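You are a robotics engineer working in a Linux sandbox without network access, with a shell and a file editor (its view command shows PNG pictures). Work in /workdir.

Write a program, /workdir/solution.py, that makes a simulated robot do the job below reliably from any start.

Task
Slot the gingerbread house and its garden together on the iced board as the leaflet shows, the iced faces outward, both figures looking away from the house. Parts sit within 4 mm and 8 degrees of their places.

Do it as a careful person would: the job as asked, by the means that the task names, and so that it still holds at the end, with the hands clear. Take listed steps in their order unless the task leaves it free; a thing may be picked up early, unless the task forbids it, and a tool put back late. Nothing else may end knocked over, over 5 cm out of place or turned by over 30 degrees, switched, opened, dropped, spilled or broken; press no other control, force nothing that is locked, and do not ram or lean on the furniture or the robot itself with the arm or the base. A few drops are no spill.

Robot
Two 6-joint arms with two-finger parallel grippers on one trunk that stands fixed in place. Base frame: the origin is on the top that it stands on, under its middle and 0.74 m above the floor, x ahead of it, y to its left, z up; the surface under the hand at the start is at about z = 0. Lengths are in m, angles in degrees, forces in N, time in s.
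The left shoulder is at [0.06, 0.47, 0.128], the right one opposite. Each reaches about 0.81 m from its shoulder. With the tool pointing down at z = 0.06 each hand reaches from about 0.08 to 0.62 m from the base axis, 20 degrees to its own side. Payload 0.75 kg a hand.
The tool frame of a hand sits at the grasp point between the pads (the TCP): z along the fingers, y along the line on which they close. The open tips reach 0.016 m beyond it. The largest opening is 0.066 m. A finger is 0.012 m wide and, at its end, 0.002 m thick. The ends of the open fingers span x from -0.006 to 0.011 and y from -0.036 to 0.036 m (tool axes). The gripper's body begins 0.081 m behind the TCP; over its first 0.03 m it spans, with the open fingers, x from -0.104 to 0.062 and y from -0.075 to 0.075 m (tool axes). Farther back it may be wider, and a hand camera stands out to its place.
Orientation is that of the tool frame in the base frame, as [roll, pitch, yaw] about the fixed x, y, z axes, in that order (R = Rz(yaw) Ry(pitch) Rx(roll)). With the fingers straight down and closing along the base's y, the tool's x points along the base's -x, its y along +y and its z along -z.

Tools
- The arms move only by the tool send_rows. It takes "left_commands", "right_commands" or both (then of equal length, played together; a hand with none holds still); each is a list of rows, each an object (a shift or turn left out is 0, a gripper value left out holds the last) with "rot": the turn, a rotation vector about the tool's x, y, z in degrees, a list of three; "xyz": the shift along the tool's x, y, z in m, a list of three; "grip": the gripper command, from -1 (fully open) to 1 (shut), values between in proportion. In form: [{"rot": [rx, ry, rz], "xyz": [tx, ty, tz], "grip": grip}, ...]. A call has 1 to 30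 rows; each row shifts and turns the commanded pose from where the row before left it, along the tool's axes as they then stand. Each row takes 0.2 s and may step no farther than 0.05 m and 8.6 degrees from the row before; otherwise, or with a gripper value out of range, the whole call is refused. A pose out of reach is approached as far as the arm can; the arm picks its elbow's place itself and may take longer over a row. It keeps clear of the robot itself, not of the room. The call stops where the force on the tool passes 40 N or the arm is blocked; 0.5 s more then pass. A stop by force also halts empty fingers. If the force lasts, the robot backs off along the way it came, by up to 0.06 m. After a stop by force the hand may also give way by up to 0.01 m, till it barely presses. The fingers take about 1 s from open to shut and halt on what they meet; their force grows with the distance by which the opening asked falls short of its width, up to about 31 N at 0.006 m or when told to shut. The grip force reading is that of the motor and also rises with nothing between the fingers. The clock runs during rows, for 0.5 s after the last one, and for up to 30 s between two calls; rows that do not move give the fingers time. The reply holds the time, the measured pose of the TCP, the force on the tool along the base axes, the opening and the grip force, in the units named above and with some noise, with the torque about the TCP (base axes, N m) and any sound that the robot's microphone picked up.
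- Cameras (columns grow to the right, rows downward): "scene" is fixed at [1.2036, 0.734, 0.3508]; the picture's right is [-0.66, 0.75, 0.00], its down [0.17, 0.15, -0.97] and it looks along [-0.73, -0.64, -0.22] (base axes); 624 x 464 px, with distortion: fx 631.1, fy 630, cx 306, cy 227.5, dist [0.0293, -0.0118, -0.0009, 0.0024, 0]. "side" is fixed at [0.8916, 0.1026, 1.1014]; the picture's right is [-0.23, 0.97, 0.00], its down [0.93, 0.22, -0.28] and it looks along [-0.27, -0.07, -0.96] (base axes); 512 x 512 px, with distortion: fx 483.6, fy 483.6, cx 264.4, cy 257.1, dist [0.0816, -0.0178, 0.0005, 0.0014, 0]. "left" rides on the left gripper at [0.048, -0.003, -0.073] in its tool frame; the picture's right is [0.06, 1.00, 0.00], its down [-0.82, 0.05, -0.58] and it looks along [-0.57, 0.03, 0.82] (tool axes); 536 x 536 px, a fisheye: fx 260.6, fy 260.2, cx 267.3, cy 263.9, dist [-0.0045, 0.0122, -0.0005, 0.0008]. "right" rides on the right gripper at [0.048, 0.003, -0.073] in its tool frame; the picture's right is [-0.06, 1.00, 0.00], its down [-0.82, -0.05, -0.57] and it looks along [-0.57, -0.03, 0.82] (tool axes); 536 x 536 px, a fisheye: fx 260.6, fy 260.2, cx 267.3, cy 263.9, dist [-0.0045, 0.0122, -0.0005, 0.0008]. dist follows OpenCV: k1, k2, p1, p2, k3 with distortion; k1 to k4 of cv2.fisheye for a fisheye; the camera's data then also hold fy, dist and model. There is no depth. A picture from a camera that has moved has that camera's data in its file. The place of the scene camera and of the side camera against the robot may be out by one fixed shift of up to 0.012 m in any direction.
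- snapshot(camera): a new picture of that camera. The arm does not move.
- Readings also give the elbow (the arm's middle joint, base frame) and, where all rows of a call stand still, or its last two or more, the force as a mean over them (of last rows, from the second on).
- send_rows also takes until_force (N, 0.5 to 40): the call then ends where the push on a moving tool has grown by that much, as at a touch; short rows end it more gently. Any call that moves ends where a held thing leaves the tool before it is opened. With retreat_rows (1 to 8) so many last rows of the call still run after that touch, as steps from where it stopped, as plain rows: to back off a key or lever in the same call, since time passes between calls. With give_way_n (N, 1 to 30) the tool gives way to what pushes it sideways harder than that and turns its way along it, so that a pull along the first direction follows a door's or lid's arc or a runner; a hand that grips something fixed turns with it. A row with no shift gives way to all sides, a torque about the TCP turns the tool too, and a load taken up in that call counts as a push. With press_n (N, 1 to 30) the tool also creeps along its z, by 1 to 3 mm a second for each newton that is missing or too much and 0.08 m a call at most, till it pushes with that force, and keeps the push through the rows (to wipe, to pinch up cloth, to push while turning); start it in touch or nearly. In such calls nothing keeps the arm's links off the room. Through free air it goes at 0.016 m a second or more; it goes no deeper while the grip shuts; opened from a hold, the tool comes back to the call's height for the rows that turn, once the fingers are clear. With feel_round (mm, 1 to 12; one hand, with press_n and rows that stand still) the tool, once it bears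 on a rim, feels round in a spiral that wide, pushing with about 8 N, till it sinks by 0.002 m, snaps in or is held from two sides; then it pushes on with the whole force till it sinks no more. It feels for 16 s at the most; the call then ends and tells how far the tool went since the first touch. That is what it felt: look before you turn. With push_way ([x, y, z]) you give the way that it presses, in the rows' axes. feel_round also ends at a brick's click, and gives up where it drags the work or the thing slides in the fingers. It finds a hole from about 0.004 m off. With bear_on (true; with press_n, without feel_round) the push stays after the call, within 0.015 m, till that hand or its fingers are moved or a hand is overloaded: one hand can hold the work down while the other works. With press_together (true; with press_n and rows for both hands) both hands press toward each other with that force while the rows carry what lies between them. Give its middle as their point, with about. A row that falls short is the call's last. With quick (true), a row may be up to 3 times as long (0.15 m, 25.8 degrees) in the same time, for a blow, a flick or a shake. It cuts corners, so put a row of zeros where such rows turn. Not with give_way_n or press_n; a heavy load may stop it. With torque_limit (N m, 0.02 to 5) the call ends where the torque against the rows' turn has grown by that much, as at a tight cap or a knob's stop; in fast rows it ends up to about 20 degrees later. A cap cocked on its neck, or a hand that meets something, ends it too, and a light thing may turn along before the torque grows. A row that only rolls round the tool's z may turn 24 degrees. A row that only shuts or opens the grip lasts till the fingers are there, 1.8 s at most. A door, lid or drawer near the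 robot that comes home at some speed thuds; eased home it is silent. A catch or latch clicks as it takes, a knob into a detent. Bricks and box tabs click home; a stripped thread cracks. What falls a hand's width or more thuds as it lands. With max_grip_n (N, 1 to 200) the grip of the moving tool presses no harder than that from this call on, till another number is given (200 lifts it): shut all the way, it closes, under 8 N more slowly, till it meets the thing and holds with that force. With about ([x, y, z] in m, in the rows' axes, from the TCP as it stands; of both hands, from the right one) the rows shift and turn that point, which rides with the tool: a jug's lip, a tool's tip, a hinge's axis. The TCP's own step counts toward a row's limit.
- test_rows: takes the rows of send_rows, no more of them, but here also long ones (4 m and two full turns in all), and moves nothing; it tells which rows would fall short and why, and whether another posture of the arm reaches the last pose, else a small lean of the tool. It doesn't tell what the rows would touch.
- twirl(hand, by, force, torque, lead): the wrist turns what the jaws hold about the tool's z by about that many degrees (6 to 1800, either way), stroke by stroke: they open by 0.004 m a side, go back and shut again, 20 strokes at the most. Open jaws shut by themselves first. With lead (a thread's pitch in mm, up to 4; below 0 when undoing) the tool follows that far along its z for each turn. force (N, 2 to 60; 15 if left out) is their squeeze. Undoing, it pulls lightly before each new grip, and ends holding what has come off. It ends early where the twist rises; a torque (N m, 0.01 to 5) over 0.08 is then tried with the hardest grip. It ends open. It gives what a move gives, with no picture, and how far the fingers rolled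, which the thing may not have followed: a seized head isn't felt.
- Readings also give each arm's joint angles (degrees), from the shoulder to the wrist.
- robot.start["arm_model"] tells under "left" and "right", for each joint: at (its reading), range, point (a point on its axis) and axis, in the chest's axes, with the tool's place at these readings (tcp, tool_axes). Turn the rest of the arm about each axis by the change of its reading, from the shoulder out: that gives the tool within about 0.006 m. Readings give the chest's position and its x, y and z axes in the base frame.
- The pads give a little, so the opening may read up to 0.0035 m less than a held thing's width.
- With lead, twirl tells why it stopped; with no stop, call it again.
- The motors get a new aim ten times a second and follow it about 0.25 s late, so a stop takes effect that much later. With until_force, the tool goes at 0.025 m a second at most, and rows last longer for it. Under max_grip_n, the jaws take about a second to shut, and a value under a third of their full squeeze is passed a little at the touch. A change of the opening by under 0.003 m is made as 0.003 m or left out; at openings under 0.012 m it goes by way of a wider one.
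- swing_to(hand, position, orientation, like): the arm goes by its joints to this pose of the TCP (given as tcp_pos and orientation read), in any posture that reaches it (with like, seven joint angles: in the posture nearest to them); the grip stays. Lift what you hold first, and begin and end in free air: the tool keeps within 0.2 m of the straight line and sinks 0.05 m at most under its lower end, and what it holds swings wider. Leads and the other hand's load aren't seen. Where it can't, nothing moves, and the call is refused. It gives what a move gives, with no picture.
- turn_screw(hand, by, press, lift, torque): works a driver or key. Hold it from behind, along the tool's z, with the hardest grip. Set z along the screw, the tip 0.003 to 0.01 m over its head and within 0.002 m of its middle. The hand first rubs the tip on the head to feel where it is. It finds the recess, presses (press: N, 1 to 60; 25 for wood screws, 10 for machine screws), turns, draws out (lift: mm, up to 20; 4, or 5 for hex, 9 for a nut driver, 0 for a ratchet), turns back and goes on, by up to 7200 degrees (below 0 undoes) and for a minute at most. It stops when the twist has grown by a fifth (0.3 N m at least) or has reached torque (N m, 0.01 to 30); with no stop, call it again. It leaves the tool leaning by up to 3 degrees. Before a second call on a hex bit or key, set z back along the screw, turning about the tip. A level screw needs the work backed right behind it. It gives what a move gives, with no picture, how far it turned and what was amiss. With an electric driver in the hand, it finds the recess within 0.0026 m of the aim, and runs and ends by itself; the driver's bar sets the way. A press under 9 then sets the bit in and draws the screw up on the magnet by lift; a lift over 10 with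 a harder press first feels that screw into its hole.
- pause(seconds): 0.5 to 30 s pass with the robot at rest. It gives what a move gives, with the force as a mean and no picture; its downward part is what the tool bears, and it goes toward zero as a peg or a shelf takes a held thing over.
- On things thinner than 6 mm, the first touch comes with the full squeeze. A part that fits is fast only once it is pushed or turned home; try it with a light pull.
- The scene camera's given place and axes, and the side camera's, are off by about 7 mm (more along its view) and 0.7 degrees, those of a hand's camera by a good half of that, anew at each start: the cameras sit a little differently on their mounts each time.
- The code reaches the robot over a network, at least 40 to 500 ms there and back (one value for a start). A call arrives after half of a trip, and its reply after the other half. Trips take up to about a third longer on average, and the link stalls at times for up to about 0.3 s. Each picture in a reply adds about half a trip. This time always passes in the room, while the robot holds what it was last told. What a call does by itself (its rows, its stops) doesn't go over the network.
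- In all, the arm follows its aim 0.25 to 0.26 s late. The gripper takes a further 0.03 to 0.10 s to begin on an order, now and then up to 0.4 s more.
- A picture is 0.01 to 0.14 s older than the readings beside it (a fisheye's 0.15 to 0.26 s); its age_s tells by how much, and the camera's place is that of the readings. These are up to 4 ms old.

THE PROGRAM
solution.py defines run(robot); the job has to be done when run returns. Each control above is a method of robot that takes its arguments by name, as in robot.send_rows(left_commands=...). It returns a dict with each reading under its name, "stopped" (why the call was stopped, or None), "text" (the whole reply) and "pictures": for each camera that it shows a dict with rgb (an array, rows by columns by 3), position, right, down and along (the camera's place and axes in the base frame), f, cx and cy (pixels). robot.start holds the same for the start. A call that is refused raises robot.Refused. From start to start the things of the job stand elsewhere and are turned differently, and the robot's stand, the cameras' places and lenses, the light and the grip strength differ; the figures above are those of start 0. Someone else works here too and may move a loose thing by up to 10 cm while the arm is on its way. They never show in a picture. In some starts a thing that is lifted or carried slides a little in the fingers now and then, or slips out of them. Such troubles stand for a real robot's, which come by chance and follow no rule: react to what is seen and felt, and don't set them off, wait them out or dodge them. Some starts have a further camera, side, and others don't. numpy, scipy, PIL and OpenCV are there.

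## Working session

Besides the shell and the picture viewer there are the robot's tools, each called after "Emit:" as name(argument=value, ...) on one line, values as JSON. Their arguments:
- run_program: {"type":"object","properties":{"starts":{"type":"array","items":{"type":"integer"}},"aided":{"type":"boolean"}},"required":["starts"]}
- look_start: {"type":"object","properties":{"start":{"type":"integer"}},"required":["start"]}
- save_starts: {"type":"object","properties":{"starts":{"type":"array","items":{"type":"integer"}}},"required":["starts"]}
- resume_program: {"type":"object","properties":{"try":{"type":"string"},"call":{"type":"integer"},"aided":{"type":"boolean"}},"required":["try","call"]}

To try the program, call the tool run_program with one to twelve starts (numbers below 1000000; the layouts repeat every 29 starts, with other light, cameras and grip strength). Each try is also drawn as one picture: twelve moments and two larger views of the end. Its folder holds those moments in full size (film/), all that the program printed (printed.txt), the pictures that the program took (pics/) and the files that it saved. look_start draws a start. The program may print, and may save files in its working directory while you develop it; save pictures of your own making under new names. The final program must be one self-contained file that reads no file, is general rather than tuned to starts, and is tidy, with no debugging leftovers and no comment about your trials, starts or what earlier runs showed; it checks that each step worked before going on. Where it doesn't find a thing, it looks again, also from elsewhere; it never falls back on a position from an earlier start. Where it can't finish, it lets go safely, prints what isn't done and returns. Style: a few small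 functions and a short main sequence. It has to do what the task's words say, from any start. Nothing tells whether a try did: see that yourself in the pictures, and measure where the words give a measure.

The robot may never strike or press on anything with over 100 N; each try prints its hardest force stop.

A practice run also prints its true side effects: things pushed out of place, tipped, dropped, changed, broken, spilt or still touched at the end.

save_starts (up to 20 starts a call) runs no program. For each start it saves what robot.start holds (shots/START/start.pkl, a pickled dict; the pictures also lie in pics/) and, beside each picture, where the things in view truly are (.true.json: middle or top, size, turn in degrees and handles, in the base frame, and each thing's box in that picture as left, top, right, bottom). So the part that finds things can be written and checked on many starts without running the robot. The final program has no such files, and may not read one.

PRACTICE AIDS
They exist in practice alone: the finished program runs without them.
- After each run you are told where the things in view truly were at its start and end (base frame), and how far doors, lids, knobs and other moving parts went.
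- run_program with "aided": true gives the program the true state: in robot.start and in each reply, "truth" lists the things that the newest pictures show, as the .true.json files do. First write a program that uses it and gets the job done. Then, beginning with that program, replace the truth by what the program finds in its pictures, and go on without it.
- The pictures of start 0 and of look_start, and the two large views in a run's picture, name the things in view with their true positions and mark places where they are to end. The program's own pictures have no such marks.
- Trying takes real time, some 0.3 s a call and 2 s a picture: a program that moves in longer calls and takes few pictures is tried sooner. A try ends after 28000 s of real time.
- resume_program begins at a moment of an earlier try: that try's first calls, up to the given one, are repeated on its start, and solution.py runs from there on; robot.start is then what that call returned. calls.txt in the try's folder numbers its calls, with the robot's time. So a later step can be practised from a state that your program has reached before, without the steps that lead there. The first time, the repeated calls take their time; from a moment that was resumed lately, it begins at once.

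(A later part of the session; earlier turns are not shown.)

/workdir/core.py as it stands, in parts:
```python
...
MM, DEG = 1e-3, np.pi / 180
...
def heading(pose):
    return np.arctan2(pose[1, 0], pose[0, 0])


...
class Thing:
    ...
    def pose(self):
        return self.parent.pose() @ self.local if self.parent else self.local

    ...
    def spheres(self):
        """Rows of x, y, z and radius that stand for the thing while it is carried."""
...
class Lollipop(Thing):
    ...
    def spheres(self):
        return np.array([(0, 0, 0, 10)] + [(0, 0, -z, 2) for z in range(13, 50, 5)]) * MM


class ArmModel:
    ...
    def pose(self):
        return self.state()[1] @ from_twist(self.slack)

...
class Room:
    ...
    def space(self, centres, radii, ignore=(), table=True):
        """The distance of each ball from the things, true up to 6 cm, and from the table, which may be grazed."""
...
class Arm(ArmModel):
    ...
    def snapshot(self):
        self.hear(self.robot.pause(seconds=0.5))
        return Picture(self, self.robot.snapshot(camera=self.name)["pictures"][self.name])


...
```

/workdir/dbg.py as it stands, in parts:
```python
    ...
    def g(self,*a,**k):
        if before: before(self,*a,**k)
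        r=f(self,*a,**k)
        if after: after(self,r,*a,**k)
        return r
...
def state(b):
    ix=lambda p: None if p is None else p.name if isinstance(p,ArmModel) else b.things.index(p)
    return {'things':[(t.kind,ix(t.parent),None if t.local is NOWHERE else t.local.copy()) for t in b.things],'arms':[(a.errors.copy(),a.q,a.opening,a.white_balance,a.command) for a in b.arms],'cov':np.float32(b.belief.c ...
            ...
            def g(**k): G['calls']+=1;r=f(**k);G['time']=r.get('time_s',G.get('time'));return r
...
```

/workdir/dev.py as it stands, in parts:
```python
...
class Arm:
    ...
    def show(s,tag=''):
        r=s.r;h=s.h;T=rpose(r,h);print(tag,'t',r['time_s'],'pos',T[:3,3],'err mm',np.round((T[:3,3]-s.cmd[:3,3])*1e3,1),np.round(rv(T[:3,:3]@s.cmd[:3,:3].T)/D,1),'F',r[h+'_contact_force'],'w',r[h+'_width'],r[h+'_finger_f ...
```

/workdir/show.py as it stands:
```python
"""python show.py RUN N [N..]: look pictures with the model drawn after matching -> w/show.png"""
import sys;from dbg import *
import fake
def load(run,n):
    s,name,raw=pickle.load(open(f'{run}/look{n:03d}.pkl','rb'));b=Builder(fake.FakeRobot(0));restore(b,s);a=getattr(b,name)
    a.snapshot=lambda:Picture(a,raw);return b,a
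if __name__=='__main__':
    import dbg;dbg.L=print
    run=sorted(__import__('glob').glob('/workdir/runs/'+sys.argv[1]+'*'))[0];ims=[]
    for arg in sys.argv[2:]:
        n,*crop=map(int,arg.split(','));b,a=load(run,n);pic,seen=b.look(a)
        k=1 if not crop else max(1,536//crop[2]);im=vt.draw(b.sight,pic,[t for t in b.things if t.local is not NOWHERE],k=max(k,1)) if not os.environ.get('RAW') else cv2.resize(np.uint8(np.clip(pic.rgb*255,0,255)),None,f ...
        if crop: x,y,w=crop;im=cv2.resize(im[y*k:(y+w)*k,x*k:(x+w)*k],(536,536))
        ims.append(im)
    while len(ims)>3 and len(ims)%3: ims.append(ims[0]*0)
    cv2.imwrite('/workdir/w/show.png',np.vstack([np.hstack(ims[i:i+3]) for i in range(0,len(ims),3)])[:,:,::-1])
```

Emit:
run_program(starts=[30,31,33,34,35,37,38,39])

```text
start 30: the program ran to its end; ended at 1948 s after 1130 calls; force stops 0; side effects: house snowman is still touched; picture: runs/032_start30/film.png
truly, at the start (base frame, m): iced house board middle [0.54, 0.036, 0.009], turned -100.0 degrees; chocolate door middle [0.581, -0.2, 0.035], turned 89.0 degrees; door gable middle [0.414, -0.307, 0.058], turned 89.0 degrees; window gable middle [0.359, -0.306, 0.058], turned 89.0 degrees; gingerbread man middle [0.607, 0.273, 0.04], turned 78.0 degrees; sugar snowman middle [0.621, 0.341, 0.038], turned 78.0 degrees; gingerbread wall middle [0.469, -0.308, 0.043], turned 89.0 degrees; lower tree half middle [0.471, -0.193, 0.042], turned 89.0 degrees; upper tree half middle [0.416, -0.192, 0.047], turned 89.0 degrees; gingerbread fence middle [0.542, 0.306, 0.031], turned 78.0 degrees; gingerbread wall middle [0.524, -0.309, 0.043], turned 89.0 degrees; lower tree half middle [0.526, -0.194, 0.042], turned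 89.0 degrees; upper tree half middle [0.361, -0.191, 0.047], turned 89.0 degrees; gingerbread fence middle [0.563, 0.404, 0.031], turned 78.0 degrees; gingerbread roof middle [0.472, 0.336, 0.05], turned 78.0 degrees; red lollipop middle [0.658, 0.239, 0.007], turned 59.0 degrees
truly, at the end (base frame, m): iced house board middle [0.471, 0.011, 0.009], turned 146.0 degrees; chocolate door middle [0.478, 0.021, 0.033], turned -34.0 degrees; door gable middle [0.477, 0.022, 0.068], turned 146.0 degrees; window gable middle [0.429, -0.047, 0.068], turned -34.0 degrees; gingerbread man middle [0.607, 0.273, 0.04], turned 78.0 degrees; sugar snowman middle [0.383, 0.368, 0.254], turned 180.0 degrees; gingerbread wall middle [0.488, -0.037, 0.041], turned 56.0 degrees; lower tree half middle [0.347, 0.023, 0.04], turned 146.0 degrees; upper tree half middle [0.347, 0.024, 0.057], turned 56.0 degrees; gingerbread fence middle [0.542, 0.306, 0.031], turned 78.0 degrees; gingerbread wall middle [0.419, 0.011, 0.041], turned -124.0 degrees; lower tree half middle [0.526, -0.099, 0.04], turned 146.0 degrees; upper tree half middle [0.526, -0.098, 0.057], turned 56.0 degrees; gingerbread fence middle [0.563, 0.404, 0.031], turned 78.0 degrees; gingerbread roof middle [0.423, 0.007, 0.091], turned -124.0 degrees; red lollipop middle [0.572, -0.028, 0.036], turned 71.0 degrees
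the snowman is not seen where it should be
the snowman is not seen where it should be
the snowman is not seen where it should be
the snowman is not seen where it should be
the snowman is not seen where it should be
Not done: snowman, man, fence, fence
S wa wa S do1 do wi ro ro ch lo S lo S up up S lo lo lo | calls 1130 looks 199 real 1333 cpu 155

start 31: the program ran to its end; ended at 790 s after 441 calls; force stops 0; side effects: none; picture: runs/032_start31/film.png
truly, at the start (base frame, m): iced house board middle [0.525, 0.064, 0.009], turned 88.0 degrees; chocolate door middle [0.592, -0.161, 0.035], turned 98.0 degrees; door gable middle [0.443, -0.292, 0.058], turned 98.0 degrees; window gable middle [0.388, -0.299, 0.058], turned 98.0 degrees; gingerbread man middle [0.643, 0.294, 0.04], turned 80.0 degrees; sugar snowman middle [0.654, 0.363, 0.038], turned 80.0 degrees; gingerbread wall middle [0.497, -0.285, 0.043], turned 98.0 degrees; lower tree half middle [0.482, -0.171, 0.042], turned 98.0 degrees; upper tree half middle [0.427, -0.178, 0.047], turned 98.0 degrees; gingerbread fence middle [0.577, 0.326, 0.031], turned 80.0 degrees; gingerbread wall middle [0.552, -0.277, 0.043], turned 98.0 degrees; lower tree half middle [0.536, -0.163, 0.042], turned 98.0 degrees; upper tree half middle [0.373, -0.185, 0.047], turned 98.0 degrees; gingerbread fence middle [0.594, 0.424, 0.031], turned 80.0 degrees; gingerbread roof middle [0.506, 0.353, 0.05], turned 80.0 degrees; red lollipop middle [0.647, 0.488, 0.006], turned 89.0 degrees
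truly, at the end (base frame, m): iced house board middle [0.433, 0.028, 0.009], turned 166.0 degrees; chocolate door middle [0.435, 0.04, 0.033], turned -14.0 degrees; door gable middle [0.434, 0.039, 0.068], turned 166.0 degrees; window gable middle [0.415, -0.043, 0.068], turned -14.0 degrees; gingerbread man middle [0.643, 0.294, 0.04], turned 80.0 degrees; sugar snowman middle [0.654, 0.363, 0.038], turned 80.0 degrees; gingerbread wall middle [0.384, 0.009, 0.041], turned -104.0 degrees; lower tree half middle [0.482, -0.171, 0.042], turned 98.0 degrees; upper tree half middle [0.427, -0.178, 0.047], turned 98.0 degrees; gingerbread fence middle [0.577, 0.326, 0.031], turned 80.0 degrees; gingerbread wall middle [0.466, -0.012, 0.041], turned 76.0 degrees; lower tree half middle [0.536, -0.163, 0.042], turned 98.0 degrees; upper tree half middle [0.373, -0.185, 0.047], turned 98.0 degrees; gingerbread fence middle [0.594, 0.424, 0.031], turned 80.0 degrees; gingerbread roof middle [0.384, 0.01, 0.093], turned -112.0 degrees; red lollipop middle [0.647, 0.488, 0.006], turned 89.0 degrees
the roof does not sit in its place
the roof is not seen where it should be
the roof is not seen where it should be
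the roof is not seen where it should be
the roof is not seen where it should be
Not done: roof, roof, chimney, lower tree, lower tree, upper tree, upper tree, lollipop, lollipop, snowman, man, fence, fence
S wa wa S do do wi S | calls 441 looks 75 real 571 cpu 64

start 33: the program ran to its end; ended at 2529 s after 1301 calls; force stops 0; side effects: none; picture: runs/032_start33/film.png
truly, at the start (base frame, m): iced house board middle [0.546, -0.048, 0.009], turned 9.0 degrees; chocolate door middle [0.583, -0.266, 0.035], turned 89.0 degrees; door gable middle [0.417, -0.373, 0.058], turned 89.0 degrees; window gable middle [0.362, -0.372, 0.058], turned 89.0 degrees; gingerbread man middle [0.649, 0.215, 0.04], turned 98.0 degrees; sugar snowman middle [0.639, 0.284, 0.038], turned 98.0 degrees; gingerbread wall middle [0.472, -0.374, 0.043], turned 89.0 degrees; lower tree half middle [0.474, -0.259, 0.042], turned 89.0 degrees; upper tree half middle [0.419, -0.258, 0.047], turned 89.0 degrees; gingerbread fence middle [0.577, 0.225, 0.031], turned 98.0 degrees; gingerbread wall middle [0.527, -0.375, 0.043], turned 89.0 degrees; lower tree half middle [0.529, -0.26, 0.042], turned 89.0 degrees; upper tree half middle [0.364, -0.257, 0.047], turned 89.0 degrees; gingerbread fence middle [0.563, 0.324, 0.031], turned 98.0 degrees; gingerbread roof middle [0.501, 0.229, 0.05], turned 98.0 degrees; red lollipop middle [0.624, 0.401, 0.007], turned -90.0 degrees
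truly, at the end (base frame, m): iced house board middle [0.424, -0.015, 0.009], turned -102.0 degrees; chocolate door middle [0.412, -0.013, 0.033], turned -102.0 degrees; door gable middle [0.411, -0.013, 0.068], turned -102.0 degrees; window gable middle [0.493, -0.031, 0.068], turned 78.0 degrees; gingerbread man middle [0.371, 0.034, 0.038], turned -102.0 degrees; sugar snowman middle [0.355, -0.037, 0.036], turned -102.0 degrees; gingerbread wall middle [0.461, 0.019, 0.041], turned 168.0 degrees; lower tree half middle [0.505, 0.077, 0.04], turned -102.0 degrees; upper tree half middle [0.459, -0.134, 0.057], turned 168.0 degrees; gingerbread fence middle [0.317, -0.089, 0.029], turned 78.0 degrees; gingerbread wall middle [0.444, -0.063, 0.041], turned -12.0 degrees; lower tree half middle [0.46, -0.134, 0.04], turned -102.0 degrees; upper tree half middle [0.504, 0.077, 0.057], turned 168.0 degrees; gingerbread fence middle [0.357, 0.097, 0.029], turned -103.0 degrees; gingerbread roof middle [0.444, -0.057, 0.091], turned -12.0 degrees; red lollipop middle [0.38, -0.114, 0.036], turned 93.0 degrees
the chimney does not sit in its place
S wa wa do do wi ro S S ro ch lo lo up up lo S lo sn ma S S ma fe fe ch | calls 1301 looks 217 real 1628 cpu 151

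start 34: the program ran to its end; ended at 342 s after 179 calls; force stops 0; side effects: none; picture: runs/032_start34/film.png
truly, at the start (base frame, m): iced house board middle [0.507, -0.025, 0.009], turned 18.0 degrees; chocolate door middle [0.617, -0.305, 0.035], turned 90.0 degrees; door gable middle [0.453, -0.415, 0.058], turned 90.0 degrees; window gable middle [0.398, -0.415, 0.058], turned 90.0 degrees; gingerbread man middle [0.613, 0.247, 0.04], turned 98.0 degrees; sugar snowman middle [0.603, 0.316, 0.038], turned 98.0 degrees; gingerbread wall middle [0.508, -0.415, 0.043], turned 90.0 degrees; lower tree half middle [0.507, -0.3, 0.042], turned 90.0 degrees; upper tree half middle [0.452, -0.3, 0.047], turned 90.0 degrees; gingerbread fence middle [0.541, 0.257, 0.031], turned 98.0 degrees; gingerbread wall middle [0.563, -0.415, 0.043], turned 90.0 degrees; lower tree half middle [0.562, -0.3, 0.042], turned 90.0 degrees; upper tree half middle [0.397, -0.3, 0.047], turned 90.0 degrees; gingerbread fence middle [0.527, 0.356, 0.031], turned 98.0 degrees; gingerbread roof middle [0.464, 0.262, 0.05], turned 98.0 degrees; red lollipop middle [0.575, 0.194, 0.007], turned -73.0 degrees
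truly, at the end (base frame, m): iced house board middle [0.471, -0.001, 0.009], turned 88.0 degrees; chocolate door middle [0.617, -0.305, 0.035], turned 90.0 degrees; door gable middle [0.453, -0.415, 0.058], turned 90.0 degrees; window gable middle [0.398, -0.415, 0.058], turned 90.0 degrees; gingerbread man middle [0.613, 0.247, 0.04], turned 98.0 degrees; sugar snowman middle [0.603, 0.316, 0.038], turned 98.0 degrees; gingerbread wall middle [0.508, -0.415, 0.043], turned 90.0 degrees; lower tree half middle [0.507, -0.3, 0.042], turned 90.0 degrees; upper tree half middle [0.452, -0.3, 0.047], turned 90.0 degrees; gingerbread fence middle [0.541, 0.257, 0.031], turned 98.0 degrees; gingerbread wall middle [0.563, -0.415, 0.043], turned 90.0 degrees; lower tree half middle [0.562, -0.3, 0.042], turned 90.0 degrees; upper tree half middle [0.397, -0.3, 0.047], turned 90.0 degrees; gingerbread fence middle [0.527, 0.356, 0.031], turned 98.0 degrees; gingerbread roof middle [0.464, 0.262, 0.05], turned 98.0 degrees; red lollipop middle [0.575, 0.194, 0.007], turned -73.0 degrees
the fingers missed the board
the fingers missed the board
the fingers missed the board
the fingers missed the board
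the fingers missed the board
Not done: wall, wall, door, door gable, window gable, roof, roof, chimney, lower tree, lower tree, upper tree, upper tree, lollipop, lollipop, snowman, man, fence, fence
S | calls 179 looks 27 real 271 cpu 57

start 35: the program ran to its end; ended at 2456 s after 1482 calls; force stops 0; side effects: none; picture: runs/032_start35/film.png
truly, at the start (base frame, m): iced house board middle [0.517, 0.031, 0.009], turned -140.0 degrees; chocolate door middle [0.608, -0.2, 0.035], turned 92.0 degrees; door gable middle [0.447, -0.316, 0.058], turned 92.0 degrees; window gable middle [0.392, -0.318, 0.058], turned 92.0 degrees; gingerbread man middle [0.601, 0.295, 0.04], turned 90.0 degrees; sugar snowman middle [0.602, 0.365, 0.038], turned 90.0 degrees; gingerbread wall middle [0.502, -0.314, 0.043], turned 92.0 degrees; lower tree half middle [0.498, -0.199, 0.042], turned 92.0 degrees; upper tree half middle [0.443, -0.201, 0.047], turned 92.0 degrees; gingerbread fence middle [0.531, 0.315, 0.031], turned 90.0 degrees; gingerbread wall middle [0.557, -0.312, 0.043], turned 92.0 degrees; lower tree half middle [0.553, -0.197, 0.042], turned 92.0 degrees; upper tree half middle [0.388, -0.203, 0.047], turned 92.0 degrees; gingerbread fence middle [0.532, 0.415, 0.031], turned 90.0 degrees; gingerbread roof middle [0.456, 0.331, 0.05], turned 90.0 degrees; red lollipop middle [0.506, 0.483, 0.007], turned -100.0 degrees
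truly, at the end (base frame, m): iced house board middle [0.442, 0.088, 0.009], turned 163.0 degrees; chocolate door middle [0.446, 0.1, 0.033], turned -17.0 degrees; door gable middle [0.446, 0.101, 0.068], turned 163.0 degrees; window gable middle [0.421, 0.021, 0.068], turned -17.0 degrees; gingerbread man middle [0.495, 0.137, 0.038], turned 162.0 degrees; sugar snowman middle [0.426, 0.158, 0.036], turned 163.0 degrees; gingerbread wall middle [0.474, 0.048, 0.041], turned 73.0 degrees; lower tree half middle [0.322, 0.062, 0.04], turned -17.0 degrees; upper tree half middle [0.323, 0.063, 0.057], turned 73.0 degrees; gingerbread fence middle [0.56, 0.147, 0.029], turned 163.0 degrees; gingerbread wall middle [0.393, 0.072, 0.041], turned -107.0 degrees; lower tree half middle [0.528, 0.0, 0.04], turned -17.0 degrees; upper tree half middle [0.528, 0.001, 0.057], turned 73.0 degrees; gingerbread fence middle [0.377, 0.202, 0.029], turned -17.0 degrees; gingerbread roof middle [0.399, 0.072, 0.091], turned -107.0 degrees; red lollipop middle [0.554, 0.078, 0.036], turned -27.0 degrees
the door gable does not sit in its place
the roof does not sit in its place
the roof does not sit in its place
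S wa wa do do wi ro S ro ch S lo S lo up up lo S lo sn ma fe fe | calls 1482 looks 252 real 1665 cpu 150

start 37: the program ran to its end; ended at 1595 s after 909 calls; force stops 0; side effects: none; picture: runs/032_start37/film.png
truly, at the start (base frame, m): iced house board middle [0.529, -0.045, 0.009], turned -46.0 degrees; chocolate door middle [0.574, -0.291, 0.035], turned 94.0 degrees; door gable middle [0.418, -0.413, 0.058], turned 94.0 degrees; window gable middle [0.363, -0.417, 0.058], turned 94.0 degrees; gingerbread man middle [0.591, 0.198, 0.04], turned 76.0 degrees; sugar snowman middle [0.609, 0.266, 0.038], turned 76.0 degrees; gingerbread wall middle [0.473, -0.409, 0.043], turned 94.0 degrees; lower tree half middle [0.464, -0.295, 0.042], turned 94.0 degrees; upper tree half middle [0.409, -0.299, 0.047], turned 94.0 degrees; gingerbread fence middle [0.528, 0.235, 0.031], turned 76.0 degrees; gingerbread wall middle [0.528, -0.405, 0.043], turned 94.0 degrees; lower tree half middle [0.519, -0.291, 0.042], turned 94.0 degrees; upper tree half middle [0.355, -0.303, 0.047], turned 94.0 degrees; gingerbread fence middle [0.553, 0.332, 0.031], turned 76.0 degrees; gingerbread roof middle [0.46, 0.268, 0.05], turned 76.0 degrees; red lollipop middle [0.66, 0.375, 0.006], turned -104.0 degrees
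truly, at the end (base frame, m): iced house board middle [0.443, -0.08, 0.009], turned 146.0 degrees; chocolate door middle [0.449, -0.069, 0.033], turned 146.0 degrees; door gable middle [0.449, -0.069, 0.068], turned 146.0 degrees; window gable middle [0.403, -0.139, 0.068], turned -34.0 degrees; gingerbread man middle [0.591, 0.198, 0.04], turned 76.0 degrees; sugar snowman middle [0.609, 0.266, 0.038], turned 76.0 degrees; gingerbread wall middle [0.461, -0.127, 0.041], turned 56.0 degrees; lower tree half middle [0.497, -0.19, 0.04], turned 146.0 degrees; upper tree half middle [0.498, -0.19, 0.057], turned 56.0 degrees; gingerbread fence middle [0.528, 0.235, 0.031], turned 76.0 degrees; gingerbread wall middle [0.391, -0.08, 0.041], turned -124.0 degrees; lower tree half middle [0.32, -0.069, 0.04], turned 146.0 degrees; upper tree half middle [0.321, -0.069, 0.057], turned 56.0 degrees; gingerbread fence middle [0.553, 0.332, 0.031], turned 76.0 degrees; gingerbread roof middle [0.455, -0.124, 0.091], turned 57.0 degrees; red lollipop middle [0.367, 0.002, 0.036], turned -11.0 degrees
no way to bring the lollipop to its place
no way to bring the lollipop to its place
no way to bring the lollipop to its place
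no way to bring the lollipop to its place
no way to bring the lollipop to its place
Not done: lollipop, snowman, man, fence, fence
wa wa S do do S wi ro S ro ch lo S lo up up lo | calls 909 looks 155 real 1080 cpu 165

start 38: the program ran to its end; ended at 1507 s after 895 calls; force stops 0; side effects: none; picture: runs/032_start38/film.png
truly, at the start (base frame, m): iced house board middle [0.529, 0.062, 0.009], turned -99.0 degrees; chocolate door middle [0.597, -0.166, 0.035], turned 94.0 degrees; door gable middle [0.44, -0.287, 0.058], turned 94.0 degrees; window gable middle [0.385, -0.291, 0.058], turned 94.0 degrees; gingerbread man middle [0.626, 0.341, 0.04], turned 103.0 degrees; sugar snowman middle [0.611, 0.409, 0.038], turned 103.0 degrees; gingerbread wall middle [0.495, -0.283, 0.043], turned 94.0 degrees; lower tree half middle [0.487, -0.169, 0.042], turned 94.0 degrees; upper tree half middle [0.432, -0.173, 0.047], turned 94.0 degrees; gingerbread fence middle [0.553, 0.345, 0.031], turned 103.0 degrees; gingerbread wall middle [0.55, -0.279, 0.043], turned 94.0 degrees; lower tree half middle [0.542, -0.165, 0.042], turned 94.0 degrees; upper tree half middle [0.377, -0.177, 0.047], turned 94.0 degrees; gingerbread fence middle [0.531, 0.443, 0.031], turned 103.0 degrees; gingerbread roof middle [0.477, 0.343, 0.05], turned 103.0 degrees; red lollipop middle [0.379, 0.485, 0.006], turned -43.0 degrees
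truly, at the end (base frame, m): iced house board middle [0.478, 0.043, 0.009], turned 148.0 degrees; chocolate door middle [0.483, 0.054, 0.033], turned -32.0 degrees; door gable middle [0.484, 0.054, 0.068], turned 148.0 degrees; window gable middle [0.44, -0.018, 0.068], turned -32.0 degrees; gingerbread man middle [0.626, 0.341, 0.04], turned 103.0 degrees; sugar snowman middle [0.611, 0.409, 0.038], turned 103.0 degrees; gingerbread wall middle [0.427, 0.04, 0.041], turned -122.0 degrees; lower tree half middle [0.537, -0.065, 0.04], turned 148.0 degrees; upper tree half middle [0.537, -0.065, 0.057], turned 58.0 degrees; gingerbread fence middle [0.553, 0.345, 0.031], turned 103.0 degrees; gingerbread wall middle [0.498, -0.004, 0.041], turned 58.0 degrees; lower tree half middle [0.354, 0.048, 0.04], turned -32.0 degrees; upper tree half middle [0.354, 0.048, 0.057], turned 58.0 degrees; gingerbread fence middle [0.531, 0.443, 0.031], turned 103.0 degrees; gingerbread roof middle [0.431, 0.036, 0.091], turned -122.0 degrees; red lollipop middle [0.397, 0.119, 0.036], turned -49.0 degrees
the left arm stopped: stopped in row 4 (left hand): the held thing left the tool; the commanded pose is now the measured one
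the lollipop is not seen where it should be
the lollipop is not seen where it should be
the lollipop is not seen where it should be
the lollipop is not seen where it should be
Not done: lollipop, snowman, man, fence, fence
S wa wa S do do wi ro S ro ch lo S lo S up up lo | calls 895 looks 151 real 1055 cpu 127

start 39: the program ran to its end; ended at 2725 s after 1610 calls; force stops 0; side effects: none; picture: runs/032_start39/film.png
truly, at the start (base frame, m): iced house board middle [0.547, 0.022, 0.009], turned 72.0 degrees; chocolate door middle [0.583, -0.215, 0.035], turned 87.0 degrees; door gable middle [0.411, -0.315, 0.058], turned 87.0 degrees; window gable middle [0.357, -0.312, 0.058], turned 87.0 degrees; gingerbread man middle [0.637, 0.275, 0.04], turned 82.0 degrees; sugar snowman middle [0.647, 0.344, 0.038], turned 82.0 degrees; gingerbread wall middle [0.466, -0.318, 0.043], turned 87.0 degrees; lower tree half middle [0.473, -0.204, 0.042], turned 87.0 degrees; upper tree half middle [0.418, -0.2, 0.047], turned 87.0 degrees; gingerbread fence middle [0.57, 0.305, 0.031], turned 82.0 degrees; gingerbread wall middle [0.521, -0.322, 0.043], turned 87.0 degrees; lower tree half middle [0.528, -0.207, 0.042], turned 87.0 degrees; upper tree half middle [0.363, -0.197, 0.047], turned 87.0 degrees; gingerbread fence middle [0.584, 0.404, 0.031], turned 82.0 degrees; gingerbread roof middle [0.498, 0.33, 0.05], turned 82.0 degrees; red lollipop middle [0.422, 0.496, 0.007], turned -66.0 degrees
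truly, at the end (base frame, m): iced house board middle [0.496, 0.057, 0.009], turned -136.0 degrees; chocolate door middle [0.486, 0.066, 0.033], turned -136.0 degrees; door gable middle [0.486, 0.066, 0.068], turned -136.0 degrees; window gable middle [0.544, 0.006, 0.068], turned 44.0 degrees; gingerbread man middle [0.478, 0.128, 0.038], turned -136.0 degrees; sugar snowman middle [0.426, 0.076, 0.036], turned -136.0 degrees; gingerbread wall middle [0.486, 0.007, 0.041], turned -46.0 degrees; lower tree half middle [0.459, -0.061, 0.04], turned -136.0 degrees; upper tree half middle [0.459, -0.061, 0.057], turned -46.0 degrees; gingerbread fence middle [0.365, 0.056, 0.029], turned -136.0 degrees; gingerbread wall middle [0.546, 0.066, 0.041], turned 134.0 degrees; lower tree half middle [0.614, 0.09, 0.04], turned -136.0 degrees; upper tree half middle [0.613, 0.09, 0.057], turned 134.0 degrees; gingerbread fence middle [0.501, 0.188, 0.029], turned 44.0 degrees; gingerbread roof middle [0.54, 0.062, 0.091], turned 134.0 degrees; red lollipop middle [0.404, 0.0, 0.036], turned -61.0 degrees
the roof does not sit in its place
the left arm stopped: stopped in row 5 (left hand): the arm was blocked (forearm on something outside); the commanded pose is now the measured one
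the snowman is not seen where it should be
S wa wa do do wi S S ro S S ro S ch lo S S lo up up lo lo S lo sn sn1 ma S ma fe fe ch | calls 1610 looks 278 real 1946 cpu 202
```

```bash
cd /workdir
cat > lg.sh <<'E'
#!/bin/sh
# lg.sh RUN_START PATTERN BEFORE AFTER: log lines around the first match (no traces)
grep -v '^      ' /workdir/runs/$1*/log.txt | grep -m${5:-1} -B$3 -A$4 -e "$2" | cut -c1-${W:-170}
E
chmod +x lg.sh; grep -h EVENT runs/032*/log.txt | cut -c1-330; for s in 30 31 34 37 38; do echo == $s; ./lg.sh 032_start$s TROUBLE 14 3; done
```

```text
EVENT call 867 stopped in row 4 (left hand): the held thing left the tool; the commanded pose is now the measured one ["left joints allow a turn about the tool's z of: [180.0, -170.0]", 'stopped in row 4 (left hand): the held thing left the tool; the commanded pose is now the measured one']
EVENT call 982 stopped in row 5 (left hand): the arm was blocked (forearm on something outside); the commanded pose is now the measured one ["left joints allow a turn about the tool's z of: [90.0, -250.0]", 'the left forearm leant on something, up to 35 N', 'stops so far: 1', 'stopped in row 5 (left hand): the arm was blocked (f
== 30
   look 185 l board:72/170 lollip:96/87
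   inhand [0.7 -0.1 -1.4 | 1.4 -0.6 0.0] q [-30.4  54.6  50.4 -72.9  47.7  23.6]
    engage 12 [0. 0.] True
    home True
   release w 17.6
   look 186 r board:87/156 rack:100/21 chimne:87/64 lollip:100/91
   look 187 l board:77/99 lollip:100/91
DONE lollipop misses 0 seen at [-0.0 0.0 -0.0 | -0.0 -0.0 -0.0]
MOVE snowman left cost 2.1 width 6 lean 0 tip -11 grasp at [ 6.  0. 23.] board (472,11,146) call 1076 t 1268
   look 188 l board:78/64 rack:91/435 lollip:76/52
   look 189 l board:80/142 rack:94/275 lollip:94/102
   grip snowman w 5.4 err [0.3 -0.0 -0.7 | -0.0 0.1 -0.0] q [-11.5  54.4  37.5  -2.1  89.3  93. ]
   look 190 r board:93/158 leafle:69/123 chimne:100/18
   look 191 l !board:55/20 rack:96/300
TROUBLE the snowman is not seen where it should be call 1104 inspect <bring <carry_out <place <build
MOVE snowman left cost 0.0 width 5 lean 0 tip -11 grasp at [ 6.3  0.  23.7] board (472,12,146) call 1104 t 1296
   look 192 r board:89/163 leafle:68/123
   look 193 l board:72/22 rack:96/300 !snowma:46/13
== 31
   look 60 r board:87/289 leafle:100/28 rack:95/261 window:87/39
DONE window gable misses 0 seen at [0.9 -0.2 -0.8 | -0.6 -0.3 0.3]
MOVE roof left cost 1.4 width 6 lean 38 tip 0 grasp at [-62.   0.   9.] board (425,-3,182) call 353 t 478
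   look 61 l rack:80/193 chimne:90/61
   look 62 l rack:83/125 lollip:100/15
   grip roof w 4.7 err [0.4 0.0 -0.6 | -0.1 0.3 -0.1] q [ -33.5   38.1   73.    28.2   88.7 -116.9]
   look 63 r board:94/70 leafle:100/59 rack:92/410 roof:98/200
   look 64 l board:89/115 leafle:100/50 roof:100/18
   inhand [-0.7 -0.0 0.2 | -0.0 0.2 -0.1] q [-33.4  43.6  61.6 -62.5  90.3  49.2]
    engage 11 [0. 0.] True
    home True
   release w 4.7
   look 65 r board:83/119 leafle:98/60 rack:88/406 roof:68/212 chimne:62/106
   look 66 l board:84/147 leafle:98/67 roof:68/22
TROUBLE the roof does not sit in its place call 395 let_go <carry_out <place <build
STROKE (425,-3,182) to [ 435.   25. -195.] n 8 call 395
   look 67 r board:91/91 leafle:100/75 rack:88/217 roof:98/88
   grip board w 44.0 err [0.0 0.4 0.0 | -0.0 0.2 0.1] q [ 60.1  23.2  98.2 -14.3  52.7  68.6]
== 34
   look 15 r board:95/121 rack:89/230
   grip board w 15.4 err [-0.7 0.4 -0.6 | 0.0 -0.1 0.2] q [ 43.   24.3  98.3 -15.   38.4  38.1]
   look 16 r board:95/84 rack:85/127
   look 17 r board:88/89 lollip:56/39
   look 18 r board:96/82 leafle:100/20 !rack:35/48
   look 19 r board:95/85 leafle:100/18 !rack:48/179 chimne:67/98 lollip:92/111
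   look 20 r board:91/83 leafle:100/18 rack:50/200 chimne:67/90 lollip:86/113
   look 21 r board:98/77 !leafle:100/12 rack:61/118 chimne:73/84 lollip:100/48
   release w 15.4
   look 22 r board:97/107 leafle:100/16 rack:66/116 chimne:79/94 lollip:90/108
   stroke end (504,-37,83)
STROKE (504,-37,83) to [465. -75. 120.] n 11 call 106
   look 23 r !board:16/112 leafle:100/30 rack:94/138
   release w 0.0
TROUBLE the fingers missed the board call 123 grip <stroke <place <build
STROKE (504,-37,83) to [465. -75. 120.] n 11 call 123
   look 24 r !board:23/103 leafle:100/30 rack:91/138
   release w 0.0
== 37
   grip lollipop w 17.5 err [1.9 0.1 -0.3 | -0.1 0.1 0.1] q [ -0.4  42.1  70.9 -30.5  53.5 121.4]
   look 137 r board:81/94 leafle:100/48 lollip:96/96
   look 138 l board:94/89 leafle:100/65 lollip:93/60
   inhand [-1.7 0.5 -0.2 | 1.1 -0.7 0.2] q [-35.5  43.4  74.6 -68.2  78.8  26. ]
    engage 12 [0. 0.] True
    home True
   release w 17.5
   look 139 r board:91/93 leafle:100/49 lollip:100/80
   look 140 l board:92/153 leafle:100/55 lollip:100/86
DONE lollipop misses 0 seen at [0.0 -0.0 -0.0 | -0.0 -0.0 -0.0]
   look 141 l board:89/29 !leafle:1/73 rack:94/213 !lollip:46/41 lollip:98/101
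   look 142 l rack:98/185 lollip:93/87
   look 143 l leafle:70/68 rack:89/188 lollip:100/95
STUDY [651.  264.8  10.7] axis [-0.1, -0.98, 0.17]
TROUBLE no way to bring the lollipop to its place call 857 place <build
   look 144 l leafle:51/56 rack:94/181 lollip:99/100
   look 145 l rack:97/176 lollip:97/87
   look 146 l board:69/127 leafle:82/135 rack:91/305 lollip:96/105 lollip:97/97
== 38
    home True
   release w 17.5
   look 137 r board:92/159 leafle:88/86 rack:68/312 !lollip:32/25 lollip:57/54
   look 138 l board:90/121 rack:82/96 lollip:100/88
DONE lollipop misses 0 seen at [-0.0 0.0 -0.0 | 0.0 0.0 -0.0]
   look 139 l rack:89/275 lollip:99/114
   look 140 l board:72/181 leafle:89/28 rack:90/333 chimne:95/137 lollip:94/119
   look 141 l board:85/47 leafle:95/20 rack:94/364 lollip:98/114
STUDY [646.7 446.9   8. ] axis [0.79, -0.04, -0.61]
MOVE lollipop left cost 3.7 width 20 lean 130 tip 0 grasp at [-11.9  -0.   -6.1] board (475,45,149) call 847 t 1009
   look 142 l board:83/103 rack:90/221 lollip:87/100
   look 143 l rack:81/137 lollip:96/100
   grip lollipop w 16.4 err [-1.4 -1.0 -5.5 | 0.0 -0.5 0.2] q [  2.6  54.5  41.7 -14.4  79.6  -5. ]
EVENT call 867 stopped in row 4 (left hand): the held thing left the tool; the commanded pose is now the measured one ["left joints allow a turn about the tool's z of: [1
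TROUBLE the left arm stopped: stopped in row 4 (left hand): the held thing left the tool; the commanded pose is now the measured one call 867 hear <send <drive <glide <ta
MOVE lollipop left cost 0.3 width 0 lean 130 tip 0 grasp at [-17.   -0.   -8.5] board (476,45,149) call 868 t 1030
   look 144 r board:91/174 leafle:68/92
   look 145 l leafle:83/24 !lollip:0/65
```

```bash
cd /workdir && W=400 ./lg.sh 032_start39 EVENT 12 6; cat runs/032_start39/printed.txt | head; grep SURVEY runs/032_start39/log.txt | cut -c1-300; ls runs/032_start39/film
```

```text
    engage 27 [0. 0.] True
    home True
   release w 5.0
   look 162 l board:91/146 !leafle:86/15 chimne:98/88 upper :92/26
   look 163 r board:89/110 upper :98/67
DONE upper tree misses 0 seen at [1.6 0.6 0.2 | 0.2 -0.6 -0.2]
   look 164 l board:78/51 leafle:76/152 rack:78/273 lollip:95/122 lollip:82/123
   look 165 l board:82/129 chimne:97/134 lollip:95/92 lollip:98/116
   look 166 l rack:85/120 lollip:92/111 lollip:95/71
STUDY [389.9 435.1   7.9] axis [-0.71, 0.27, -0.65]
   look 167 l board:78/57 leafle:93/63 rack:88/119 lollip:92/114 lollip:82/100
   look 168 l board:58/104 !leafle:39/41 rack:92/212 chimne:92/109 lollip:94/112 lollip:70/106
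EVENT call 982 stopped in row 5 (left hand): the arm was blocked (forearm on something outside); the commanded pose is now the measured one ["left joints allow a turn about the tool's z of: [90.0, -250.0]", 'the left forearm leant on something, up to 35 N', 'stops so far: 1', 'stopped in row 5 (left hand): the arm was blocked (forearm on something outside); the commanded pose is now the measured o
TROUBLE the left arm stopped: stopped in row 5 (left hand): the arm was blocked (forearm on something outside); the commanded pose is now the measured one call 982 hear <send <drive <travel <go <watch <study <place <build
   look 169 l board:83/78 leafle:100/37 rack:94/18 chimne:86/122 lollip:94/123 lollip:85/121
   look 170 l !leafle:43/66 lollip:95/73 lollip:94/93
   look 171 l !leafle:0/36 lollip:94/74 lollip:94/37
STUDY [389.8 435.2   8. ] axis [-0.71, 0.28, -0.65]
   look 172 l board:70/51 lollip:87/65 lollip:67/103
the roof does not sit in its place
the left arm stopped: stopped in row 5 (left hand): the arm was blocked (forearm on something outside); the commanded pose is now the measured one
the snowman is not seen where it should be
S wa wa do do wi S S ro S S ro S ch lo S S lo up up lo lo S lo sn sn1 ma S ma fe fe ch | calls 1610 looks 278 real 1946 cpu 202
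SURVEY [('board', [546.0, 24.0, 18.0], 72), ('leaflet', [325.0, 119.0, 1.0], 80), ('rack', [536.0, 362.0, 20.0], 82), ('rack', [468.0, -277.0, 20.0], 87), ('lollipop', [390.0, 436.0, 9.0], -18), ('lollipop', [438.0, 506.0, 9.0], 24)]
00_0s.png
01_74s.png
02_135s.png
03_262s.png
04_414s.png
05_726s.png
06_896s.png
07_1232s.png
08_1517s.png
09_2091s.png
10_2441s.png
11_2725s.png
```

```bash
cd /workdir && python - <<'E'
from show import *
import dbg;dbg.L=print
for n in (168,169):
    b,a=load('runs/032_start39',n);print(n,[(x.name,x.q/DEG,x.pose()[:3,3]/MM) for x in b.arms]);print(b.leaflet.pose()[:3,3]/MM,heading(b.leaflet.pose())/DEG)
    cen,rad=a.spheres(a.state()[0],a.opening);g=b.room.space(cen,rad);print((g[-18:]/MM).round(),'\n',(cen[-12:]/MM).round().tolist())
E
sed -n 978,986p runs/032_start39/calls.txt; python show.py 032_start39 164 167 168 170 171 2 >/dev/null
```

```text
168 [('left', array([ 51.5,  13.8, 133.2, -64.7,  71. ,  77.7]), array([353.2, 565. ,  53.9])), ('right', array([42. , 25.1, 83.8, -5. , 48.9, 17.4]), array([ 469.2, -115.7,   91.9]))]
[327.7 122.4   3.2] 79.95322359232965
[ 65. 105.  94.  77.  95. 113. 153. 195. 237. 279. 321. 360. 332. 289. 243. 191. 132.  86.] 
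 [[225.0, 677.0, 195.0], [208.0, 656.0, 237.0], [191.0, 635.0, 279.0], [174.0, 614.0, 321.0], [157.0, 592.0, 363.0], [141.0, 571.0, 405.0], [127.0, 554.0, 359.0], [114.0, 538.0, 313.0], [100.0, 521.0, 267.0], [87.0, 504.0, 220.0], [73.0, 487.0, 174.0], [60.0, 470.0, 128.0]]
169 [('left', array([ 21.7,  28. ,  97.2, -41.8,  91.9, 111.5]), array([428.7, 475.1,  72.9])), ('right', array([42. , 25.1, 83.7, -5. , 49. , 17.4]), array([ 469.6, -115.8,   92.3]))]
[327.8 122.3   3.2] 79.93242184969733
[ 70. 149. 129. 108. 130. 150. 177. 206. 236. 265. 294. 320. 298. 262. 222. 178. 125.  86.] 
 [[429.0, 617.0, 219.0], [391.0, 602.0, 248.0], [353.0, 587.0, 278.0], [316.0, 572.0, 307.0], [278.0, 557.0, 336.0], [240.0, 542.0, 365.0], [210.0, 530.0, 325.0], [180.0, 518.0, 286.0], [150.0, 506.0, 246.0], [120.0, 494.0, 207.0], [90.0, 482.0, 167.0], [60.0, 470.0, 128.0]]
978 1634.1 s send_rows
979 1635.0 s swing_to
980 1636.1 s pause
981 1636.3 s snapshot
982 1638.0 s send_rows
983 1641.5 s send_rows
984 1642.3 s swing_to
985 1643.4 s pause
986 1643.7 s snapshot
```

View /workdir/w/show.png

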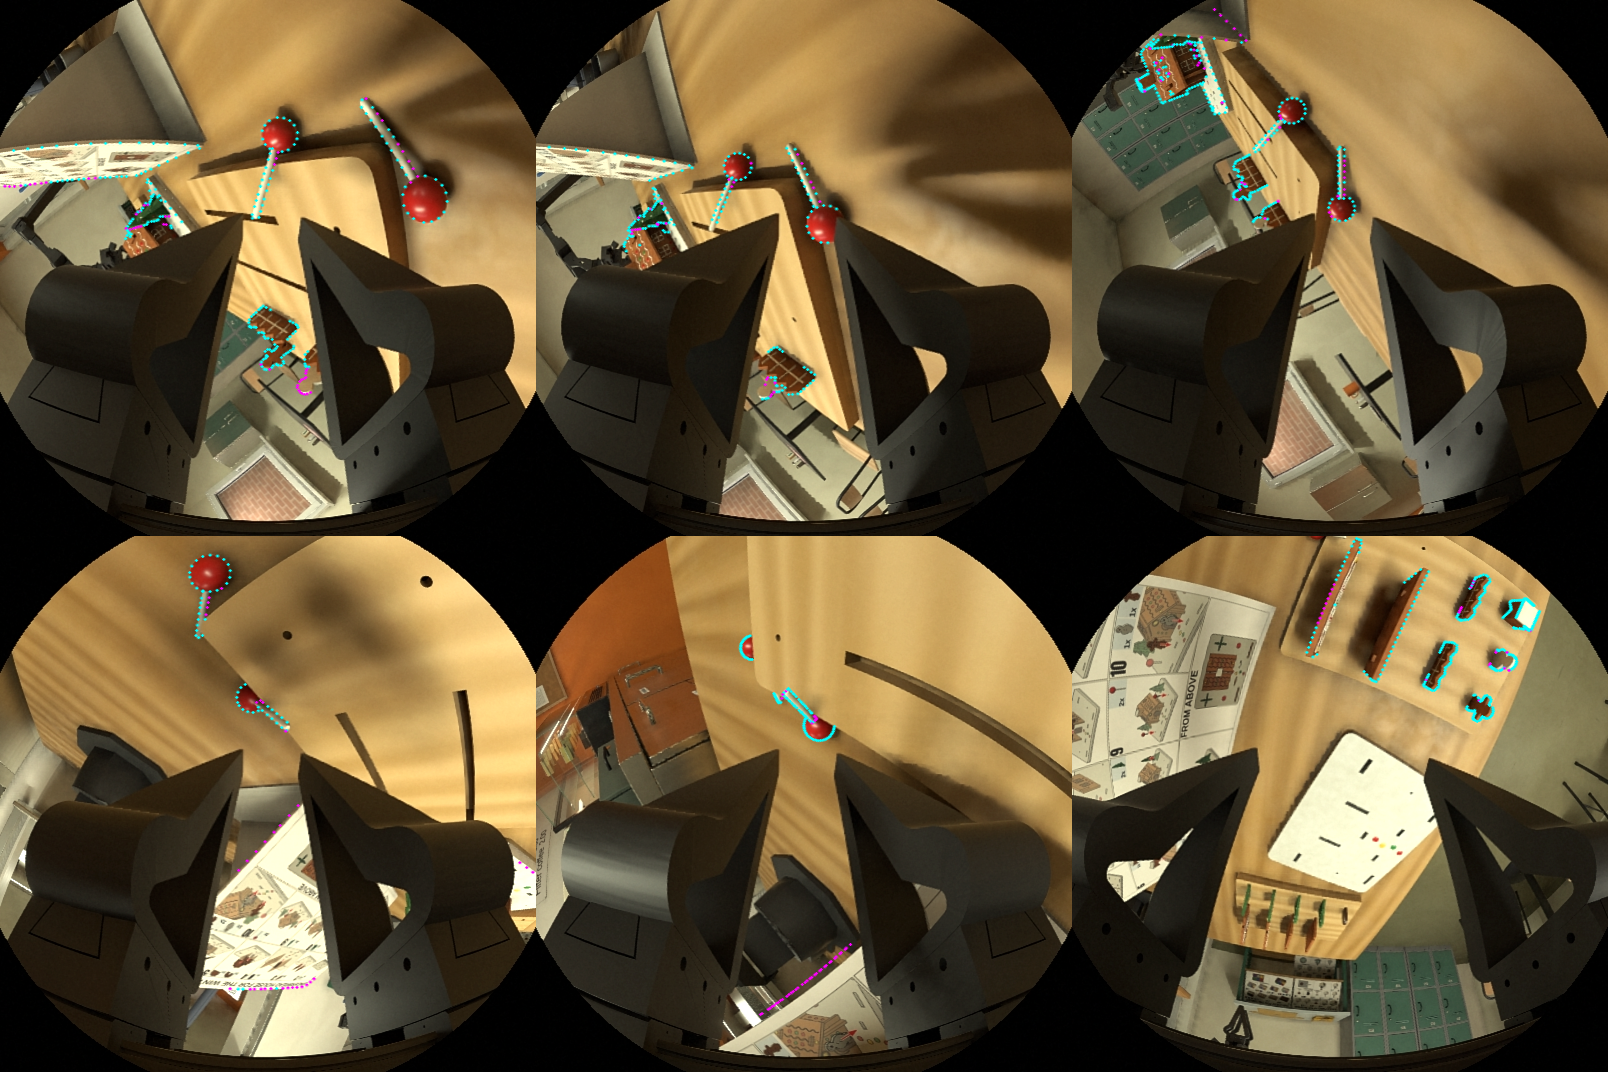

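```bash
cd /workdir && python - <<'E'
import cv2,numpy as np,glob
a=cv2.imread('runs/032_start39/film/08_1517s.png');b=cv2.imread('runs/032_start39/film/09_2091s.png')
print(glob.glob('shots/10/pics/*.png'))
from show import *
ims=[]
for n in (6,7,168):
    s,name,raw=pickle.load(open(f'runs/032_start39/look{n:03d}.pkl','rb'));ims.append(cv2.resize(raw['rgb'][:,:,::-1],(427,427)))
cv2.imwrite('w/show.png',np.vstack([np.hstack([a,b]),np.hstack(ims)[:,:1280]]))
E
```

```text
['shots/10/pics/000_scene.png', 'shots/10/pics/000_left.png', 'shots/10/pics/000_right.png', 'shots/10/pics/000_side.png']
```

View /workdir/w/show.png

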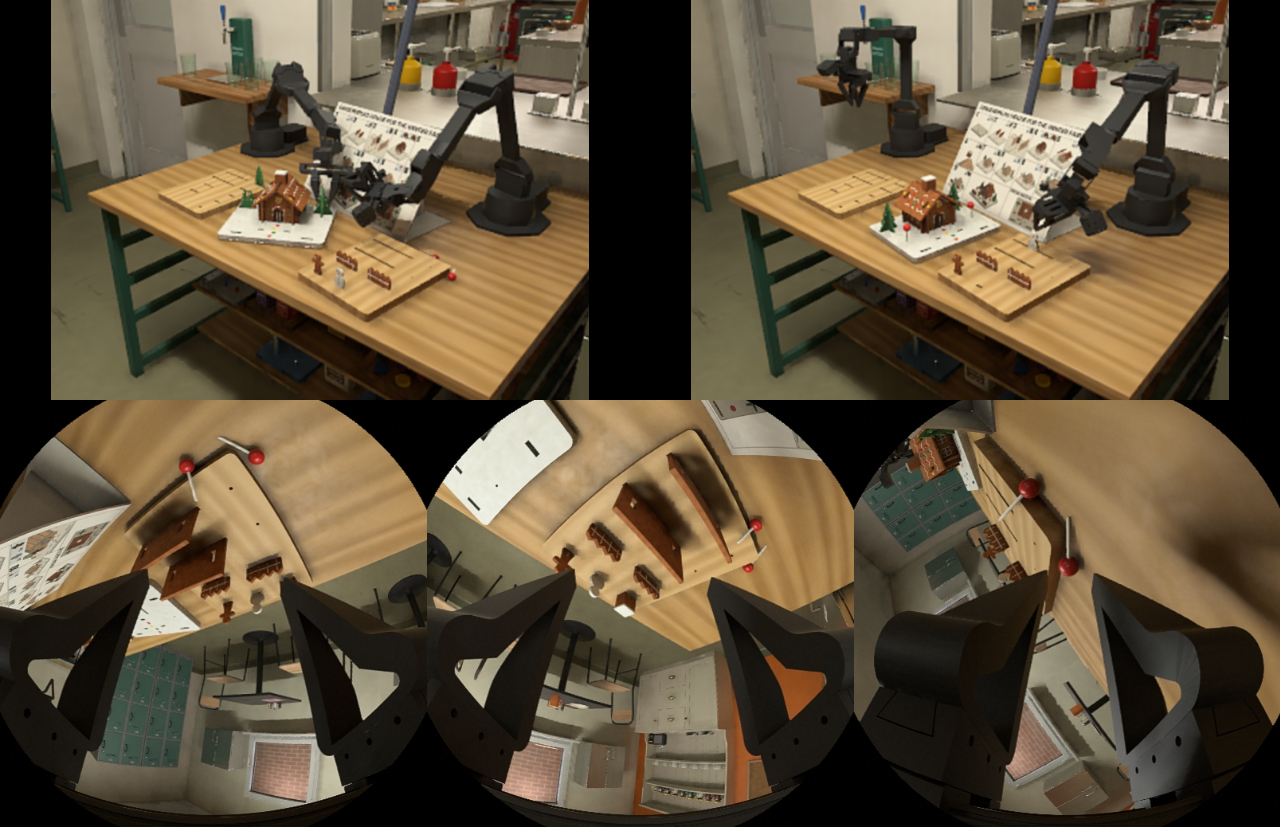

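```bash
cd /workdir && cat > solution.py <<'E'
import pickle
def run(robot):
    print(robot.start['text'])
    for c in ('scene','side','left'):
        try: robot.snapshot(camera=c)
        except Exception as e: print(e)
E
```

```text
(no output)
```

Emit:
resume_program(try="032_start39", call=982)

```text
start 39: the program ran to its end; ended at 1639 s after 3 calls; force stops 0; side effects: none; picture: runs/033_start39/film.png
truly, at the start (base frame, m): iced house board middle [0.547, 0.022, 0.009], turned 72.0 degrees; chocolate door middle [0.583, -0.215, 0.035], turned 87.0 degrees; door gable middle [0.411, -0.315, 0.058], turned 87.0 degrees; window gable middle [0.357, -0.312, 0.058], turned 87.0 degrees; gingerbread man middle [0.637, 0.275, 0.04], turned 82.0 degrees; sugar snowman middle [0.647, 0.344, 0.038], turned 82.0 degrees; gingerbread wall middle [0.466, -0.318, 0.043], turned 87.0 degrees; lower tree half middle [0.473, -0.204, 0.042], turned 87.0 degrees; upper tree half middle [0.418, -0.2, 0.047], turned 87.0 degrees; gingerbread fence middle [0.57, 0.305, 0.031], turned 82.0 degrees; gingerbread wall middle [0.521, -0.322, 0.043], turned 87.0 degrees; lower tree half middle [0.528, -0.207, 0.042], turned 87.0 degrees; upper tree half middle [0.363, -0.197, 0.047], turned 87.0 degrees; gingerbread fence middle [0.584, 0.404, 0.031], turned 82.0 degrees; gingerbread roof middle [0.498, 0.33, 0.05], turned 82.0 degrees; red lollipop middle [0.422, 0.496, 0.007], turned -66.0 degrees
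truly, at the end (base frame, m): iced house board middle [0.495, 0.018, 0.009], turned 119.0 degrees; chocolate door middle [0.505, 0.024, 0.033], turned 119.0 degrees; door gable middle [0.504, 0.024, 0.068], turned 119.0 degrees; window gable middle [0.432, -0.018, 0.068], turned -61.0 degrees; gingerbread man middle [0.637, 0.275, 0.04], turned 82.0 degrees; sugar snowman middle [0.647, 0.344, 0.038], turned 82.0 degrees; gingerbread wall middle [0.448, 0.04, 0.041], turned -151.0 degrees; lower tree half middle [0.39, 0.082, 0.04], turned 119.0 degrees; upper tree half middle [0.389, 0.082, 0.057], turned -151.0 degrees; gingerbread fence middle [0.57, 0.305, 0.031], turned 82.0 degrees; gingerbread wall middle [0.489, -0.033, 0.041], turned 29.0 degrees; lower tree half middle [0.496, -0.105, 0.04], turned 119.0 degrees; upper tree half middle [0.496, -0.104, 0.057], turned 29.0 degrees; gingerbread fence middle [0.584, 0.404, 0.031], turned 82.0 degrees; gingerbread roof middle [0.486, -0.028, 0.091], turned 30.0 degrees; red lollipop middle [0.422, 0.496, 0.007], turned -66.0 degrees
time_s: 1638.0
left_tcp_pos: [0.3618, 0.586, 0.0663]
left_orientation: [-121.1, 24.5, -159.3]
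left_contact_force: [1.1, 3.5, 0.8]
left_torque: [-0.25, -0.02, -0.33]
left_width: 0.0215
left_finger_force: 0.1
left_joint angles: [-52.3, 17.1, 0.0, 125.0, 59.3, 78.0, -81.4]
left_elbow: [0.1489, 0.5851, 0.397]
right_tcp_pos: [0.4708, -0.1182, 0.0932]
right_orientation: [177.9, 22.5, -153.3]
right_contact_force: [-1.3, -0.8, -0.5]
right_torque: [0.05, -0.09, -0.01]
right_width: 0.0298
right_finger_force: 0.1
right_joint angles: [42.0, 25.1, 0.0, 83.7, -5.0, 49.1, 17.4]
right_elbow: [0.1949, -0.349, 0.374]
left joints allow a turn about the tool's z of: [90.0, -250.0]
the left forearm leant on something, up to 35 N
chest position: [0.0, -0.0002, 0.1279]
chest axes: [[1.0, 0.0, 0.0], [0.0, 1.0, 0.0001], [0.0, -0.0001, 1.0]]
stops so far: 1
stopped in row 5 (left hand): the arm was blocked (forearm on something outside); the commanded pose is now the measured one
```

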